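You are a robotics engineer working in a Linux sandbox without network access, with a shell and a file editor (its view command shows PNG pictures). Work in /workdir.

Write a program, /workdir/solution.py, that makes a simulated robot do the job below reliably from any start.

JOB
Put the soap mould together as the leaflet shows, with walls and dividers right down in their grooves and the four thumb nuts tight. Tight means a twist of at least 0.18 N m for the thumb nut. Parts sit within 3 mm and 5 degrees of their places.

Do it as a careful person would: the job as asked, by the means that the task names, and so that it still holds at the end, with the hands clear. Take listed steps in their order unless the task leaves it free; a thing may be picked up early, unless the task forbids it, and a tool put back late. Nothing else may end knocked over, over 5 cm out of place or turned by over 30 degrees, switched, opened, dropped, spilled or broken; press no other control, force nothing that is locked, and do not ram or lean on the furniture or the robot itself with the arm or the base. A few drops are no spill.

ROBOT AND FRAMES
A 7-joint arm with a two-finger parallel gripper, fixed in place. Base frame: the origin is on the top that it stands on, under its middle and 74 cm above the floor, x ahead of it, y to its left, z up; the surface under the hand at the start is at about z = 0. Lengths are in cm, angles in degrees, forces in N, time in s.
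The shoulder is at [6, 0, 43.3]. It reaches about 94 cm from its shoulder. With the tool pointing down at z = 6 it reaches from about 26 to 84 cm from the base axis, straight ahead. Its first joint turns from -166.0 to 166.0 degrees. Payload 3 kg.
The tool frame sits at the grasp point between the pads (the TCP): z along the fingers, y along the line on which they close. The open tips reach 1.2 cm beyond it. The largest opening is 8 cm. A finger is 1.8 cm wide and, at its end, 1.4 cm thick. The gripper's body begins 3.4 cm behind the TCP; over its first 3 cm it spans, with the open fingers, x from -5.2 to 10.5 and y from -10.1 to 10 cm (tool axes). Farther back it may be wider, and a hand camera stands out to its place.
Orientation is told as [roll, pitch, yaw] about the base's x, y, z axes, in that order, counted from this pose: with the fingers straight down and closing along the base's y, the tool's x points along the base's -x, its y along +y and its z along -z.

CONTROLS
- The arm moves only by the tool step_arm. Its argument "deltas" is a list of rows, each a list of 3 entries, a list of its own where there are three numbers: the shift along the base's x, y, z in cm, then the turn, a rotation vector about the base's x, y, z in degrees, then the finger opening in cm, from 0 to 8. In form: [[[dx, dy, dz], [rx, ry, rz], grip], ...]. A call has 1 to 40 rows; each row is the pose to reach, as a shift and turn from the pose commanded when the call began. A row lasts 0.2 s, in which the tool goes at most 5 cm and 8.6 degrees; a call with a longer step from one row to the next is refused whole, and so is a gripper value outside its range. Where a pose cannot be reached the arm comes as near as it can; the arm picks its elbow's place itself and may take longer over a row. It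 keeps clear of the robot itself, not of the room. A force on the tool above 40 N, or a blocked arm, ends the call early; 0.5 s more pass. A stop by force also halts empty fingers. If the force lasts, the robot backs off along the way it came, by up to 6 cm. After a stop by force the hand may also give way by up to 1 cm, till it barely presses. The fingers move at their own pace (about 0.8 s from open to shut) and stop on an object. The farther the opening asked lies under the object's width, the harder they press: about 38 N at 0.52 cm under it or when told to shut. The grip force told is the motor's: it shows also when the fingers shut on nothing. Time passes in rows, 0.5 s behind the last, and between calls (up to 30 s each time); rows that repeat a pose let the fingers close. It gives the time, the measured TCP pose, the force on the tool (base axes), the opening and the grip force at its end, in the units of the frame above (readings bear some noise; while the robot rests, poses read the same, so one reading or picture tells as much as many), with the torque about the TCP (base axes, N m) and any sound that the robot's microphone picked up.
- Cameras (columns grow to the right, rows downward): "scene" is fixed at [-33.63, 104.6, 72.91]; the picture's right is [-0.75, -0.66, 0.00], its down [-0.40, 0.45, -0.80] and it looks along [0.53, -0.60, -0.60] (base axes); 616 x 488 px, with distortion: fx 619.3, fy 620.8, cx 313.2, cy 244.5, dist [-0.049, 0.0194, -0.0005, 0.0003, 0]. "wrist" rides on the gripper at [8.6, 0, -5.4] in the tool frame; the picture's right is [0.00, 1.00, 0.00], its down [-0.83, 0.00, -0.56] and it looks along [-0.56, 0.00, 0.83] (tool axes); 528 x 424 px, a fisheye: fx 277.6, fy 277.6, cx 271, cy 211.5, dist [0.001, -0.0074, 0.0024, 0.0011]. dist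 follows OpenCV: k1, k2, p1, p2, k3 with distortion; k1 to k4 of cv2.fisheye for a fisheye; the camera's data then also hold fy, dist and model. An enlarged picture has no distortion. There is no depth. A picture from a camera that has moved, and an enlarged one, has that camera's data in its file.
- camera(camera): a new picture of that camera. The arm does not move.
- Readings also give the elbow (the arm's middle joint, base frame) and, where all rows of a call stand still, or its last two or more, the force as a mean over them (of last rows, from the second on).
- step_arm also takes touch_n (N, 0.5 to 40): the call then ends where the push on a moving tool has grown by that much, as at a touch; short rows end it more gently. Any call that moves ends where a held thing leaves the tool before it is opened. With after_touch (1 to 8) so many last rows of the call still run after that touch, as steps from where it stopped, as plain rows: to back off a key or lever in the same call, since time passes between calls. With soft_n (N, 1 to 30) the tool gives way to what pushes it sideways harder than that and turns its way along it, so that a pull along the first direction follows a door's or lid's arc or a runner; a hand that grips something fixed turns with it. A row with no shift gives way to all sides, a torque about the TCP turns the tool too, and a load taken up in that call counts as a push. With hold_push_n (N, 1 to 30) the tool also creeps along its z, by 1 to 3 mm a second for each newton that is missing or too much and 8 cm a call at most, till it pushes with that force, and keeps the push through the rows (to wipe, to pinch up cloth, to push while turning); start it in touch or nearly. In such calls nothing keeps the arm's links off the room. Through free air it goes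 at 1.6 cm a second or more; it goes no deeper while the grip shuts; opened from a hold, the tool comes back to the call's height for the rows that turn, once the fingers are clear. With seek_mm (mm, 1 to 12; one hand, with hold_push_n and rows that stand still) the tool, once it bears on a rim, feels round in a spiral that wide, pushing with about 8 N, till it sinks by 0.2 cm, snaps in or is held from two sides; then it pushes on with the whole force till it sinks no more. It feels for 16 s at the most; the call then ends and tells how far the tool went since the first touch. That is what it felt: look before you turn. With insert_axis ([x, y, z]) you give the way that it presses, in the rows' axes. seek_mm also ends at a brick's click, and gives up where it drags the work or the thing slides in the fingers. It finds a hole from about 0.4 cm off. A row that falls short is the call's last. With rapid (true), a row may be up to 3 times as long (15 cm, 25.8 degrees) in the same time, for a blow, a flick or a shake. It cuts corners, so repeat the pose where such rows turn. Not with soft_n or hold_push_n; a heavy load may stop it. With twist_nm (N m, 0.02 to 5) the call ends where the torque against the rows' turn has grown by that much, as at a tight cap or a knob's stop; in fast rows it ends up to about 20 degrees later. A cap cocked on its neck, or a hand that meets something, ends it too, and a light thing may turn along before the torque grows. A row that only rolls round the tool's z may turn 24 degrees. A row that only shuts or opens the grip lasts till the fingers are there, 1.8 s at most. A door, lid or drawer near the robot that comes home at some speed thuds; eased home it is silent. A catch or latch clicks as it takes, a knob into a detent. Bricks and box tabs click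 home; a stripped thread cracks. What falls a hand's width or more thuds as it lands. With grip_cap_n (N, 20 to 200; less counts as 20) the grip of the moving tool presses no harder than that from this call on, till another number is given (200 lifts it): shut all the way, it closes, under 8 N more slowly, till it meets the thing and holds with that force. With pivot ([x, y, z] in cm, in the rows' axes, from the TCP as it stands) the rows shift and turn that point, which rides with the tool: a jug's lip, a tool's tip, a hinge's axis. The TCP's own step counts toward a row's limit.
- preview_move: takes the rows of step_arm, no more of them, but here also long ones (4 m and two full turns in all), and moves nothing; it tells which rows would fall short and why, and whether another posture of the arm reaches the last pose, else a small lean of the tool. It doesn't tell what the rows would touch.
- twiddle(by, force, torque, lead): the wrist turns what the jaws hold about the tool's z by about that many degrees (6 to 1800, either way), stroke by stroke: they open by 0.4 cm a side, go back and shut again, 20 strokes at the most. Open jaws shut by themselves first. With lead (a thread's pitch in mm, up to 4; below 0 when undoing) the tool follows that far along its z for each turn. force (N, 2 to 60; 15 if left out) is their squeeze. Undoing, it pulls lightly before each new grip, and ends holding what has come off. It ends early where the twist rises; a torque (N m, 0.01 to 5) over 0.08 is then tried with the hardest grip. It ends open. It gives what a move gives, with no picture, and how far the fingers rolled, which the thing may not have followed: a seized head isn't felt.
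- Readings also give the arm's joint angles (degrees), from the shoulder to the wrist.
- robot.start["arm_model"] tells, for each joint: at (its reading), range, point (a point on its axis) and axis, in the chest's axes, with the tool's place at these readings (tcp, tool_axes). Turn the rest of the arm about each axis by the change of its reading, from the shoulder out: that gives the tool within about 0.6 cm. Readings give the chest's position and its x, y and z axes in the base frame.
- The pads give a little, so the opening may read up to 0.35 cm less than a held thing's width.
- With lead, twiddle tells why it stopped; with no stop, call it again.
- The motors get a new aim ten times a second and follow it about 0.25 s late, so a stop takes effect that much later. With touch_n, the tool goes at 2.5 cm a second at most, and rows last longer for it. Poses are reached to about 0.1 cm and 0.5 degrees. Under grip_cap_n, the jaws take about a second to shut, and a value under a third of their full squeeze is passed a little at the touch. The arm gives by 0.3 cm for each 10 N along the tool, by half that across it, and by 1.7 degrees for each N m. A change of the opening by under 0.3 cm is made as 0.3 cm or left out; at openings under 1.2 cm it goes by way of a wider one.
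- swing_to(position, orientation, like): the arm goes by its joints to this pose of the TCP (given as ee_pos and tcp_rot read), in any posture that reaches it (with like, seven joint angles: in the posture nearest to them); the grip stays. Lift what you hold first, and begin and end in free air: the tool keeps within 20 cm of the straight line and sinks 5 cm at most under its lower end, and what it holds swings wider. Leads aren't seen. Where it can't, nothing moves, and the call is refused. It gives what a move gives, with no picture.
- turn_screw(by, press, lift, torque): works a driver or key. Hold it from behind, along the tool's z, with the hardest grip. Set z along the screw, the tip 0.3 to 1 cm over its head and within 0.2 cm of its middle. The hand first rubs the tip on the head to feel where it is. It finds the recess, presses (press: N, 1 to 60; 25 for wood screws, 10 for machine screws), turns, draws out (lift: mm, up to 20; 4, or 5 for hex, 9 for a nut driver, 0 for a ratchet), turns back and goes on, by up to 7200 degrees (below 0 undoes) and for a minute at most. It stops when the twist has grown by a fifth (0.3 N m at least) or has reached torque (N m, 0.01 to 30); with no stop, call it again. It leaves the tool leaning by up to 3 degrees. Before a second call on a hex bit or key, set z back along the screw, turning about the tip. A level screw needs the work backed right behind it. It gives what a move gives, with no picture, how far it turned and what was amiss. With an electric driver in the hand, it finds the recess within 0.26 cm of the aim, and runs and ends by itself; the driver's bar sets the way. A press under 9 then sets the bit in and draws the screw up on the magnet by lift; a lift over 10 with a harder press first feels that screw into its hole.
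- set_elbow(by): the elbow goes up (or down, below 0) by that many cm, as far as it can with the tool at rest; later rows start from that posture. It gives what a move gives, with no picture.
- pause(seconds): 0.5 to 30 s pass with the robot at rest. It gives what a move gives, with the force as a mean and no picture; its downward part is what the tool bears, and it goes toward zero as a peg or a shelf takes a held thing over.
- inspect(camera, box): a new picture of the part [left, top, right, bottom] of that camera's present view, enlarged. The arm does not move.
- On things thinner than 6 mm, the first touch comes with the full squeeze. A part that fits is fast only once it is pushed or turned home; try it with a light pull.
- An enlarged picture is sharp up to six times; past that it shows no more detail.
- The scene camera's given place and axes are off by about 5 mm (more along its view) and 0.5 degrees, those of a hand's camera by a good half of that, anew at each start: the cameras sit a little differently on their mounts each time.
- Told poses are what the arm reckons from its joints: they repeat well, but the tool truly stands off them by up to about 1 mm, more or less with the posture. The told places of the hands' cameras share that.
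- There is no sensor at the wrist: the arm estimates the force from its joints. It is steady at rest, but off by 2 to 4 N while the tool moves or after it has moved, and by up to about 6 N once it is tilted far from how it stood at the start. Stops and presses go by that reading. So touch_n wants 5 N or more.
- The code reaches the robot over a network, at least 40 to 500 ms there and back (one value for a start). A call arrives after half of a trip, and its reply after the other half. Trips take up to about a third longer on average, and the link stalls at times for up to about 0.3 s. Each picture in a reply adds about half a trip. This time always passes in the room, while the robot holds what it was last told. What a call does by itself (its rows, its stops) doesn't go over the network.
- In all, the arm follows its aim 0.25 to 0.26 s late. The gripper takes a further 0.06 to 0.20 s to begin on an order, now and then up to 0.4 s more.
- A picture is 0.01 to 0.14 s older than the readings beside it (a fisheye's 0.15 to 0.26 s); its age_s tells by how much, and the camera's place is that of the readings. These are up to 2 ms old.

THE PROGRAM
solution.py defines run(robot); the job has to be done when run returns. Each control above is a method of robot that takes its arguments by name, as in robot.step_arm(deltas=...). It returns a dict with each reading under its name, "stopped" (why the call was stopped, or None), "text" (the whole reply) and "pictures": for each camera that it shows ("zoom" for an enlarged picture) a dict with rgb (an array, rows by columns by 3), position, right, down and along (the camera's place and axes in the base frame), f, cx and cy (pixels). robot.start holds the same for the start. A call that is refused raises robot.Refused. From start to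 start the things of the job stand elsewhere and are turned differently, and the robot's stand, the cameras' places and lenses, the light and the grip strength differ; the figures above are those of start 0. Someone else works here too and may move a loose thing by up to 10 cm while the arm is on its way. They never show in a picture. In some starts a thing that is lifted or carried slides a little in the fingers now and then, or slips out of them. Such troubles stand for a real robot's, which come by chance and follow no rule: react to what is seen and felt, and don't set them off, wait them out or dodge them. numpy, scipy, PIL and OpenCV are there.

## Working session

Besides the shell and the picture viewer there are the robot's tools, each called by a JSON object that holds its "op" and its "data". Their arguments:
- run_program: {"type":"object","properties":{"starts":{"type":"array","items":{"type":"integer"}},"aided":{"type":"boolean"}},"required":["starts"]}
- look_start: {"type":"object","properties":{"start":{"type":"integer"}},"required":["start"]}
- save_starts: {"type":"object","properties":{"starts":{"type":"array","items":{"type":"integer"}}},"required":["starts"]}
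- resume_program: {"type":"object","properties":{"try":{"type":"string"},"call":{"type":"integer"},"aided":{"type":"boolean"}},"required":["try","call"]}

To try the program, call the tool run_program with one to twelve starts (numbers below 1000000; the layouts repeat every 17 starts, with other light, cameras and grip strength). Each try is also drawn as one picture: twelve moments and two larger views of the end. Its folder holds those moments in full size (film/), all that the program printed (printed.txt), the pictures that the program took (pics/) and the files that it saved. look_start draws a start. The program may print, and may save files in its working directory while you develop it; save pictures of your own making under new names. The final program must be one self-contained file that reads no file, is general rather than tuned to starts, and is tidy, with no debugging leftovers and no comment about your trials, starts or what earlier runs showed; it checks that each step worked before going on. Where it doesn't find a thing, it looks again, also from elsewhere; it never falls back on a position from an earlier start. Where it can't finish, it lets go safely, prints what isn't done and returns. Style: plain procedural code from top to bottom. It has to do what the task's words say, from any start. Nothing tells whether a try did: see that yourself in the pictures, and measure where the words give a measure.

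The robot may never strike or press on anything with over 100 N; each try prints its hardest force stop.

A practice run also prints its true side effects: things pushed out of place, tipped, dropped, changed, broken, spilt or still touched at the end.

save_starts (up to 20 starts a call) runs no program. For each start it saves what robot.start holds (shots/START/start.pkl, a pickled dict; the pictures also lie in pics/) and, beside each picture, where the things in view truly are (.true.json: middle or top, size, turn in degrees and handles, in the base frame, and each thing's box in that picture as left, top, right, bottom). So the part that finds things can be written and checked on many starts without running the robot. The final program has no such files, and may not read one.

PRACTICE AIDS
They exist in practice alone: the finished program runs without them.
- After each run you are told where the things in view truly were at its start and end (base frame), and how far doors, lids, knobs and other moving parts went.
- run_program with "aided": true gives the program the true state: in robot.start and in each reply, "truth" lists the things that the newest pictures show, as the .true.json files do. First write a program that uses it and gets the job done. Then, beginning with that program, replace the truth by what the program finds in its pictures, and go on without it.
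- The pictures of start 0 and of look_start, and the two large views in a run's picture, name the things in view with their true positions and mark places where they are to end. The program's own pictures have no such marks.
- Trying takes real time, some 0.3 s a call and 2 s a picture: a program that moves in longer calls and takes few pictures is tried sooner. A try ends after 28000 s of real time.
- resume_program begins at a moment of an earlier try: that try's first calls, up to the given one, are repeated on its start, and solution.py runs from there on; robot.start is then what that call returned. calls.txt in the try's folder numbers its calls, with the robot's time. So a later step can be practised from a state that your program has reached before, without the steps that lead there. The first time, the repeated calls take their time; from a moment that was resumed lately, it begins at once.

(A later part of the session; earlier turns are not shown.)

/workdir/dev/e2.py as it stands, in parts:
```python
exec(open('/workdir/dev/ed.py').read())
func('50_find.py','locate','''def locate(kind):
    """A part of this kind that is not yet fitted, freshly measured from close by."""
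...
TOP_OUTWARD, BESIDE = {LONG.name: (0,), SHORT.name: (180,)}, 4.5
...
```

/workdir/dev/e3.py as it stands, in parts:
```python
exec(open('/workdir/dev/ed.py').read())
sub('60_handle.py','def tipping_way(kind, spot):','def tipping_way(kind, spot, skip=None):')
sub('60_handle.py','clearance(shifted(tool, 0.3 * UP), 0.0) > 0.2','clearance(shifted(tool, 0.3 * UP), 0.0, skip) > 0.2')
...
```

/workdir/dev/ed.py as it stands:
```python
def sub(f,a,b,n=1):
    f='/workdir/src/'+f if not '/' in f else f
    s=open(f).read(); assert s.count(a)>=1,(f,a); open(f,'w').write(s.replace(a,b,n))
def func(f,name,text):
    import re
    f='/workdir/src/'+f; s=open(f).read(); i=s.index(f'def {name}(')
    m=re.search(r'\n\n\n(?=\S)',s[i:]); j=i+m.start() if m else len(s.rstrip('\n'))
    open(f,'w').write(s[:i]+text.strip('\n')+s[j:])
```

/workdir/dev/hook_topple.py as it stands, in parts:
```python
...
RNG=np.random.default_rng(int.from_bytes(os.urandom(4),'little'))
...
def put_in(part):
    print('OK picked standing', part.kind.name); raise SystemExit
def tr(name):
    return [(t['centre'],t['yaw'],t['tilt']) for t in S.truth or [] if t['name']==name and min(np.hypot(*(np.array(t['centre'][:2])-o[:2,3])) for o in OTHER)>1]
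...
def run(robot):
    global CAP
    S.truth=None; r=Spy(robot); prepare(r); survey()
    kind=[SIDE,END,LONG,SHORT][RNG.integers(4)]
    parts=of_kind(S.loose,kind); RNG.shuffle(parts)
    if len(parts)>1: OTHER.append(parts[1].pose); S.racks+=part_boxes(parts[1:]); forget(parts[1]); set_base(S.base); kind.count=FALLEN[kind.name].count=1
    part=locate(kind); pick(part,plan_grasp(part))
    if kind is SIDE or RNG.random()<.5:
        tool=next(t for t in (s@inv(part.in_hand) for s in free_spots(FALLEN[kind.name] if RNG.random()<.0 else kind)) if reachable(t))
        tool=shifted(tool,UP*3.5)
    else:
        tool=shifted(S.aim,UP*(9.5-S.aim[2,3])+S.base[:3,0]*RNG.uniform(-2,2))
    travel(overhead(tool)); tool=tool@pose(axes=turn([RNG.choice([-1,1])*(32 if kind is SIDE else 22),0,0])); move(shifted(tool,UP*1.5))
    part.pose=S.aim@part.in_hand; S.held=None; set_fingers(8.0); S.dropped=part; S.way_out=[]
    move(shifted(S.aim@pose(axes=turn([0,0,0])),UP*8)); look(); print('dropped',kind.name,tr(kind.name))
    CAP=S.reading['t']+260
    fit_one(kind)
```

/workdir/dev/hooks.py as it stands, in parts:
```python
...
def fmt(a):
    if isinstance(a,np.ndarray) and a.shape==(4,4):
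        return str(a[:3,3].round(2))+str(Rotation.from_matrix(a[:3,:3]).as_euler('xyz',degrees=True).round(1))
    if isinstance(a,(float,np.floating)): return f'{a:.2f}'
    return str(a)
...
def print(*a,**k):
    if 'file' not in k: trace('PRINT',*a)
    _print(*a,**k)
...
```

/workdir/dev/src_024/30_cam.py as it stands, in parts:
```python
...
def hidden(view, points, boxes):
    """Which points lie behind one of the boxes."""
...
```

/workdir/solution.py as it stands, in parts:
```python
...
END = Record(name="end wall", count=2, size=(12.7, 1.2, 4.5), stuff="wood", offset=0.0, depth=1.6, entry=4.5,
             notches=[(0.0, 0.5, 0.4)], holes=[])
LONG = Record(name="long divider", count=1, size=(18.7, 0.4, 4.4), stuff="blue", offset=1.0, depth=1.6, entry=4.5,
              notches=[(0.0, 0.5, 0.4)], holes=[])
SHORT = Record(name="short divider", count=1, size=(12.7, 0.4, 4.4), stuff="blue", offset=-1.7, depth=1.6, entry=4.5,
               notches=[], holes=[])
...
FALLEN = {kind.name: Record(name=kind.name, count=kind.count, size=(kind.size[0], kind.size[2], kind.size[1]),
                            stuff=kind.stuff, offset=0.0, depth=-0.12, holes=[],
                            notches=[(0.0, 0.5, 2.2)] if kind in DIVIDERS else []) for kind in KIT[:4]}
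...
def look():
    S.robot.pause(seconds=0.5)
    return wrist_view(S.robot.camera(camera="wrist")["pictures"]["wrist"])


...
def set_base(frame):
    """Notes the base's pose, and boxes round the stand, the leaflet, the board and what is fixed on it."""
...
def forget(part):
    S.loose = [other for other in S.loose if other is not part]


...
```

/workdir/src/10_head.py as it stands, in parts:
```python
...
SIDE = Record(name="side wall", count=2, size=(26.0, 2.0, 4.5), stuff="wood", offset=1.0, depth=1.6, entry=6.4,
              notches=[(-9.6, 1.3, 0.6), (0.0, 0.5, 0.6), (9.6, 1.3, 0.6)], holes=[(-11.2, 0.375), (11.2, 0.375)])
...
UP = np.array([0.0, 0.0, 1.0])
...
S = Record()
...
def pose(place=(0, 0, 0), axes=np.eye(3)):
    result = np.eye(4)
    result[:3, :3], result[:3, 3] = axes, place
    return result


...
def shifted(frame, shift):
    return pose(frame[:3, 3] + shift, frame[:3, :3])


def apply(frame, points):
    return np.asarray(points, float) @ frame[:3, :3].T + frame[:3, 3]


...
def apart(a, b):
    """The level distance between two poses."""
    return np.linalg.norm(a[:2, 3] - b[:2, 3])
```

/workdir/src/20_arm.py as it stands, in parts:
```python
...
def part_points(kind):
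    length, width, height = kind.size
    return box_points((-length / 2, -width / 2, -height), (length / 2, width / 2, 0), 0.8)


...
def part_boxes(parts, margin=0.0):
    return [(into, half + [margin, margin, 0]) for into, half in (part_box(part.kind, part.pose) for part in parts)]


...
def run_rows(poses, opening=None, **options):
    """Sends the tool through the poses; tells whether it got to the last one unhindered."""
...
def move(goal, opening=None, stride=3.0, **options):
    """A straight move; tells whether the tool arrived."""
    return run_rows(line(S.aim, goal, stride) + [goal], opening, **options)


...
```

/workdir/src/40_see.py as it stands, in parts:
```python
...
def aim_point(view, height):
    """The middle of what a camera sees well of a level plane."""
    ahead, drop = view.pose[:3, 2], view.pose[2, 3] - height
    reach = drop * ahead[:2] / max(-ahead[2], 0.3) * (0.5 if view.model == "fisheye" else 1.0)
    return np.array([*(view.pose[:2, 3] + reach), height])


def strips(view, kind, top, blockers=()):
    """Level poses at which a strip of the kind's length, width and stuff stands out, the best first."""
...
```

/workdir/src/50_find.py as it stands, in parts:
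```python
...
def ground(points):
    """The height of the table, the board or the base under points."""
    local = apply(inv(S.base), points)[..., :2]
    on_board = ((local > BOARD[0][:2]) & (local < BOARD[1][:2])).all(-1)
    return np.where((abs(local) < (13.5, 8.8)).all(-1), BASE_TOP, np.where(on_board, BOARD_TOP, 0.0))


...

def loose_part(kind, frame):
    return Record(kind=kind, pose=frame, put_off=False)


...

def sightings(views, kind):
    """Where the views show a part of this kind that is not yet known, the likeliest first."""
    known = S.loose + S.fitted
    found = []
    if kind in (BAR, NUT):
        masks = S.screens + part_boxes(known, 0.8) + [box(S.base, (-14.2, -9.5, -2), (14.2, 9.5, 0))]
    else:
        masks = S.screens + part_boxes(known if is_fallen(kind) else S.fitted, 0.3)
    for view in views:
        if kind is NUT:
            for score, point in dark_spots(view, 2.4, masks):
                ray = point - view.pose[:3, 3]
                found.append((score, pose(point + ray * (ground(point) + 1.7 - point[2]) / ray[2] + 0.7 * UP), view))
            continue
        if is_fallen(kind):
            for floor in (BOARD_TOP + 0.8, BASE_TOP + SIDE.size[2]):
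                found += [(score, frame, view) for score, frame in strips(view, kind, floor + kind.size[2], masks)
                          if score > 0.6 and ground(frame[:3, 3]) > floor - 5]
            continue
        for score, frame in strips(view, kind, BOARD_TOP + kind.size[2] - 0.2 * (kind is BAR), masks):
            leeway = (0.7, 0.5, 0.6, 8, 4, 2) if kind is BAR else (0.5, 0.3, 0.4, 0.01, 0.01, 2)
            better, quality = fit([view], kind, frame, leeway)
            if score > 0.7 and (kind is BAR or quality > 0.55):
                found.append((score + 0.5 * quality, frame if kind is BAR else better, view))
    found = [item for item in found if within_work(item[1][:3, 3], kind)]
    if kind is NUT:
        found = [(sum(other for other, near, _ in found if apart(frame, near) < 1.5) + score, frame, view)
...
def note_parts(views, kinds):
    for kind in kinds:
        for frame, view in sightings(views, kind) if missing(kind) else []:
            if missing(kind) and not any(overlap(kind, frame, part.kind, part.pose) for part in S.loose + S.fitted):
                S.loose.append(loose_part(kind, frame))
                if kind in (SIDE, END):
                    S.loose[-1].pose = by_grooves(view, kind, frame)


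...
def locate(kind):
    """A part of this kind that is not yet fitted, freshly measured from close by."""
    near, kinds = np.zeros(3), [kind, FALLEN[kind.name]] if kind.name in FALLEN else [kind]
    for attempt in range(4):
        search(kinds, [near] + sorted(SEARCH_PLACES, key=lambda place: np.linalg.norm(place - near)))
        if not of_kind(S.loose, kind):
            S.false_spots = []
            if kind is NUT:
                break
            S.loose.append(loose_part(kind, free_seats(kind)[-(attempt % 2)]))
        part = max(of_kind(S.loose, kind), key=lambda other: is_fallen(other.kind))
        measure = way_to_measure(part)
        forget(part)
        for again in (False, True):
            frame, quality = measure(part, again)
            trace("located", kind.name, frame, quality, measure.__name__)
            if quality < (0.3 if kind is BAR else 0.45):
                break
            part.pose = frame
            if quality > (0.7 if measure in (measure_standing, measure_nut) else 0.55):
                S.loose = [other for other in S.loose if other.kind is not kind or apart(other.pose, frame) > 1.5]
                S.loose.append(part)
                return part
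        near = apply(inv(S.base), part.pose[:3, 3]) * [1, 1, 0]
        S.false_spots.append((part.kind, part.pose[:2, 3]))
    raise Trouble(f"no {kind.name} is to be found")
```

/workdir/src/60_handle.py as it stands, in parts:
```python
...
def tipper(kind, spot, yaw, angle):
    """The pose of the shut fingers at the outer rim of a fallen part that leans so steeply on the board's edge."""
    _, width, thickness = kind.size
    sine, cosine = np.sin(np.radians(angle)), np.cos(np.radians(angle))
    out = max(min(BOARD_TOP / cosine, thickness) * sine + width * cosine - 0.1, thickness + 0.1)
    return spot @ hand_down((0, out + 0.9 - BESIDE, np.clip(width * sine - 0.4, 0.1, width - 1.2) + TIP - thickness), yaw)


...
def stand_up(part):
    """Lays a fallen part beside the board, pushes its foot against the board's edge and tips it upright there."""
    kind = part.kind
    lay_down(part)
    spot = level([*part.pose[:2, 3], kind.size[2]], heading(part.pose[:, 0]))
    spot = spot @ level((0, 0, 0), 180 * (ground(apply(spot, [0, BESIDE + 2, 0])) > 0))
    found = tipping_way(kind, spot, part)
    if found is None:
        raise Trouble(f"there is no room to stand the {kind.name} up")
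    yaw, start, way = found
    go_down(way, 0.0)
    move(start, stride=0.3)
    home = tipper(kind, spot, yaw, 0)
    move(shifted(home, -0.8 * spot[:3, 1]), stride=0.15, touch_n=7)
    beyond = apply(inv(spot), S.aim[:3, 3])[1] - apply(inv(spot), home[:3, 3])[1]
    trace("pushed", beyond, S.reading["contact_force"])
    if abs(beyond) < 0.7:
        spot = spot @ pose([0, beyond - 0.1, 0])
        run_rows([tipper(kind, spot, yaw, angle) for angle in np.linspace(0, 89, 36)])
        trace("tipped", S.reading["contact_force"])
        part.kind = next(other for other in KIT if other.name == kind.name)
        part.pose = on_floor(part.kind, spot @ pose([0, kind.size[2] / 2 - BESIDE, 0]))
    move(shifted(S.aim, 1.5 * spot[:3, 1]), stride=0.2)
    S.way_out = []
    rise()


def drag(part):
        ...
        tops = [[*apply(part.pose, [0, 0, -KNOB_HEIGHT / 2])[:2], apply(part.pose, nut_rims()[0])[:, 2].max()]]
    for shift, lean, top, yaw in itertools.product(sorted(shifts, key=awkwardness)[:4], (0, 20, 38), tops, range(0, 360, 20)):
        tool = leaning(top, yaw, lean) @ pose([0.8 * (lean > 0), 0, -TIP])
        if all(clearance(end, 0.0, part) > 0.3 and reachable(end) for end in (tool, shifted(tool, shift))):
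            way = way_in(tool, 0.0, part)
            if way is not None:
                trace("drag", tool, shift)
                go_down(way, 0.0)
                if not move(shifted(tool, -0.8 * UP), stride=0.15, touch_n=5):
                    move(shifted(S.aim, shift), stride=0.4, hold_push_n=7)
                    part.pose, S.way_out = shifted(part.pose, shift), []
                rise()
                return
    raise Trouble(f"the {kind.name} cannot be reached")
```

```bash
cd /workdir; cp -r src dev/src_028; cat > /tmp/e.py <<'EOF'
exec(open('/workdir/dev/ed.py').read())
sub('60_handle.py','''        spot = spot @ pose([0, beyond - 0.1, 0])
        run_rows([tipper(kind, spot, yaw, angle) for angle in np.linspace(0, 89, 36)])
''','''        run_rows([tipper(kind, spot @ pose([0, beyond - (0.33 if angle < 50 else 0.1), 0]), yaw, angle)
                  for angle in [0, 0, *np.linspace(0, 89, 36)]])
''')
sub('60_handle.py','''spot @ pose([0, kind.size[2] / 2 - BESIDE, 0]))''','''spot @ pose([0, beyond + kind.size[2] / 2 - BESIDE, 0]))''')
sub('50_find.py','''def loose_part(kind, frame):
    return Record(kind=kind, pose=frame, put_off=False)''','''def loose_part(kind, frame, doubtful=False):
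    return Record(kind=kind, pose=frame, doubtful=doubtful, put_off=False)''')
sub('50_find.py','''S.loose.append(loose_part(kind, frame))
                if kind in (SIDE''','''S.loose.append(loose_part(kind, frame, doubtful=True))
                if kind in (SIDE''')
sub('50_find.py','''                found += [(score, frame, view) for score, frame in strips(view, kind, floor + kind.size[2], masks)
                          if score > 0.6 and ground(frame[:3, 3]) > floor - 5]
''','''                top = floor + kind.size[2]
                found += [(score - apart(frame, pose(aim_point(view, top))) / 60, frame, view)
                          for score, frame in strips(view, kind, top, masks)
                          if score > 0.6 and ground(frame[:3, 3]) > floor - 5 and not before_known(view, kind, frame)]
''')
sub('50_find.py','''def sightings(views, kind):''','''def before_known(view, kind, frame):
    """Whether what shows at a pose is for the most part the flank of a known part of the same stuff."""
    lens, points = view.pose[:3, 3], apply(frame, part_points(kind) * [0.9, 0.7, 0])
    on_table = lens + (points - lens) * lens[2] / (lens[2] - points[:, 2:])
    alike = [part for part in S.loose + S.fitted if part.kind.stuff == kind.stuff]
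    return hidden(view, on_table, part_boxes(alike)).mean() > 0.45


def sightings(views, kind):''')
sub('50_find.py','''            if quality > (0.7 if measure in (measure_standing, measure_nut) else 0.55):
''','''            if quality > (0.55 if measure in (measure_bar, measure_on_mould) else 0.7):
                part.doubtful = False
''')
sub('50_find.py','''        S.false_spots.append((part.kind, part.pose[:2, 3]))
''','''        if part.doubtful:
            S.false_spots.append((part.kind, part.pose[:2, 3]))
''')
sub('60_handle.py','''                if not move(shifted(tool, -0.8 * UP), stride=0.15, touch_n=5):
''','''                if not move(shifted(tool, -0.8 * UP), stride=0.15, touch_n=5) and S.aim[2, 3] < tool[2, 3] + 0.5:
''')
EOF
python3 /tmp/e.py; ./mk.sh; timeout 550 python3 dev/t2.py 2>&1 | cut -c1-260
```

```text
1930 solution.py
0 13 measure_standing [(array([35.5, 24. ,  4. ]), 0)] []
0 14 search [(array([35.6, 23.9,  4. ]), 176)] []
    [34.41 23.    1.88] [  24.04    0.01 -179.91] 0.6384615384615384 [array([0.42]), array([0.79])]
1 12 run [(array([-0.5, 46.7,  4. ]), 92)] [([-1.3, 50.5, 1.0], -94.0, 90)]
1 13 measure_standing [] [([-1.3, 50.5, 1.0], -94.0, 90)]
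1 14 search [(array([-0.8, 49.6,  4. ]), 84), (array([37.3, 54.7,  4. ]), 0)] [([-1.3, 50.5, 1.0], -94.0, 90)]
    [-1.37 50.43  0.84] [ 0.75  0.57 86.04] 0.9147286821705426 [array([0.83]), array([0.9])]
3 12 run [(array([ 1.4, 43.9,  4. ]), 84)] [([0.8, 47.2, 1.0], -90.0, 90)]
3 13 measure_standing [(array([ 2.1, 43.7,  4. ]), 88)] [([0.8, 47.2, 1.0], -90.0, 90)]
3 14 search [(array([ 1.3, 46.6,  4. ]), 88)] [([0.8, 47.2, 1.0], -90.0, 90)]
    [ 0.79 47.21  1.11] [-2.14 -0.68 89.67] 0.9076923076923077 [array([0.88]), array([0.93])]
4 12 run [(array([ 9.4, 44.2,  4. ]), 92), (array([34.8, 53.5,  4. ]), 0)] [([10.0, 47.1, 1.0], -95.0, 90)]
4 13 measure_standing [(array([ 9.5, 43.7,  4. ]), 92)] [([10.0, 47.1, 1.0], -95.0, 90)]
4 14 search [(array([10. , 46.5,  4. ]), 88)] [([10.0, 47.1, 1.0], -95.0, 90)]
    [10.02 47.04  0.98] [ 0.06 -0.09 85.23] 0.9771863117870723 [array([0.98]), array([0.95])]
6 17 run [(array([27.8, 35.2,  3.2]), 92), (array([28.3, 33.5,  8.9]), 96)] [([28.2, 34.6, 3.8], 94.0, 90)]
6 18 look_at_mould [(array([27.6, 35.1,  3.2]), 92), (array([29.2, 34. ,  8.9]), 96)] [([28.2, 34.6, 3.8], 94.0, 90)]
6 19 measure_standing [(array([28. , 35.1,  3.2]), 100), (array([28. , 32. ,  8.9]), 96)] [([28.2, 34.6, 3.8], 94.0, 90)]
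6 20 search [(array([28.5, 35.1,  3.2]), 96), (array([27.9, 32.2,  8.9]), 92)] [([28.2, 34.6, 3.8], 94.0, 90)]
    [28.12 34.75  3.69] [ 1.94  0.05 94.06] 0.8846153846153846 [array([0.93]), array([0.89])]
9 17 run [(array([34.5, 67.3,  3.2]), 0)] [([34.3, 68.6, 2.7], -176.0, 114)]
9 18 measure_standing [(array([34.5, 67.5,  3.2]), 0), (array([45. , 49.5,  3.2]), 96)] [([34.3, 68.6, 2.7], -176.0, 114)]
9 19 search [(array([34.5, 67.7,  3.2]), 0), (array([46.3, 33.8,  3.2]), 104)] [([34.3, 68.6, 2.7], -176.0, 114)]
    [34.46 68.33  2.58] [-11.07   0.93   4.21] 0.8012820512820513 [array([0.8]), array([0.83])]
9 19 search [(array([34.5, 67.7,  3.2]), 0), (array([46.3, 33.8,  3.2]), 104)] [([34.3, 68.6, 2.7], -176.0, 114)]
    [34.25 69.    0.95] [22.97 -4.53 -4.21] 0.9696969696969697 [array([0.94]), array([0.])]
```

```bash
cd /workdir; python3 - <<'EOF'
exec(open('/workdir/dev/ed.py').read())
sub('dev/hook_topple.py',"S.racks+=part_boxes(parts[1:]); forget(parts[1]); set_base(S.base); kind.count=FALLEN[kind.name].count=1","forget(parts[1]); S.fitted.append(parts[1])")
sub('dev/hook_topple.py',"kind=[SIDE,END,LONG,SHORT][RNG.integers(4)]","kind=[SIDE,END,LONG,SHORT,LONG,SHORT][RNG.integers(6)]")
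sub('dev/hook_topple.py',"CAP=S.reading['t']+260","CAP=S.reading['t']+330")
sub('dev/hook_topple.py',"print('OK picked standing', part.kind.name)","look(); print('OK picked standing', part.kind.name, fmt(part.pose), tr(part.kind.name))")
EOF
cat src/*.py dev/hooks.py dev/hook_topple.py > solution.py; python3 -c "import ast;ast.parse(open('solution.py').read())"
```

```text
(no output)
```

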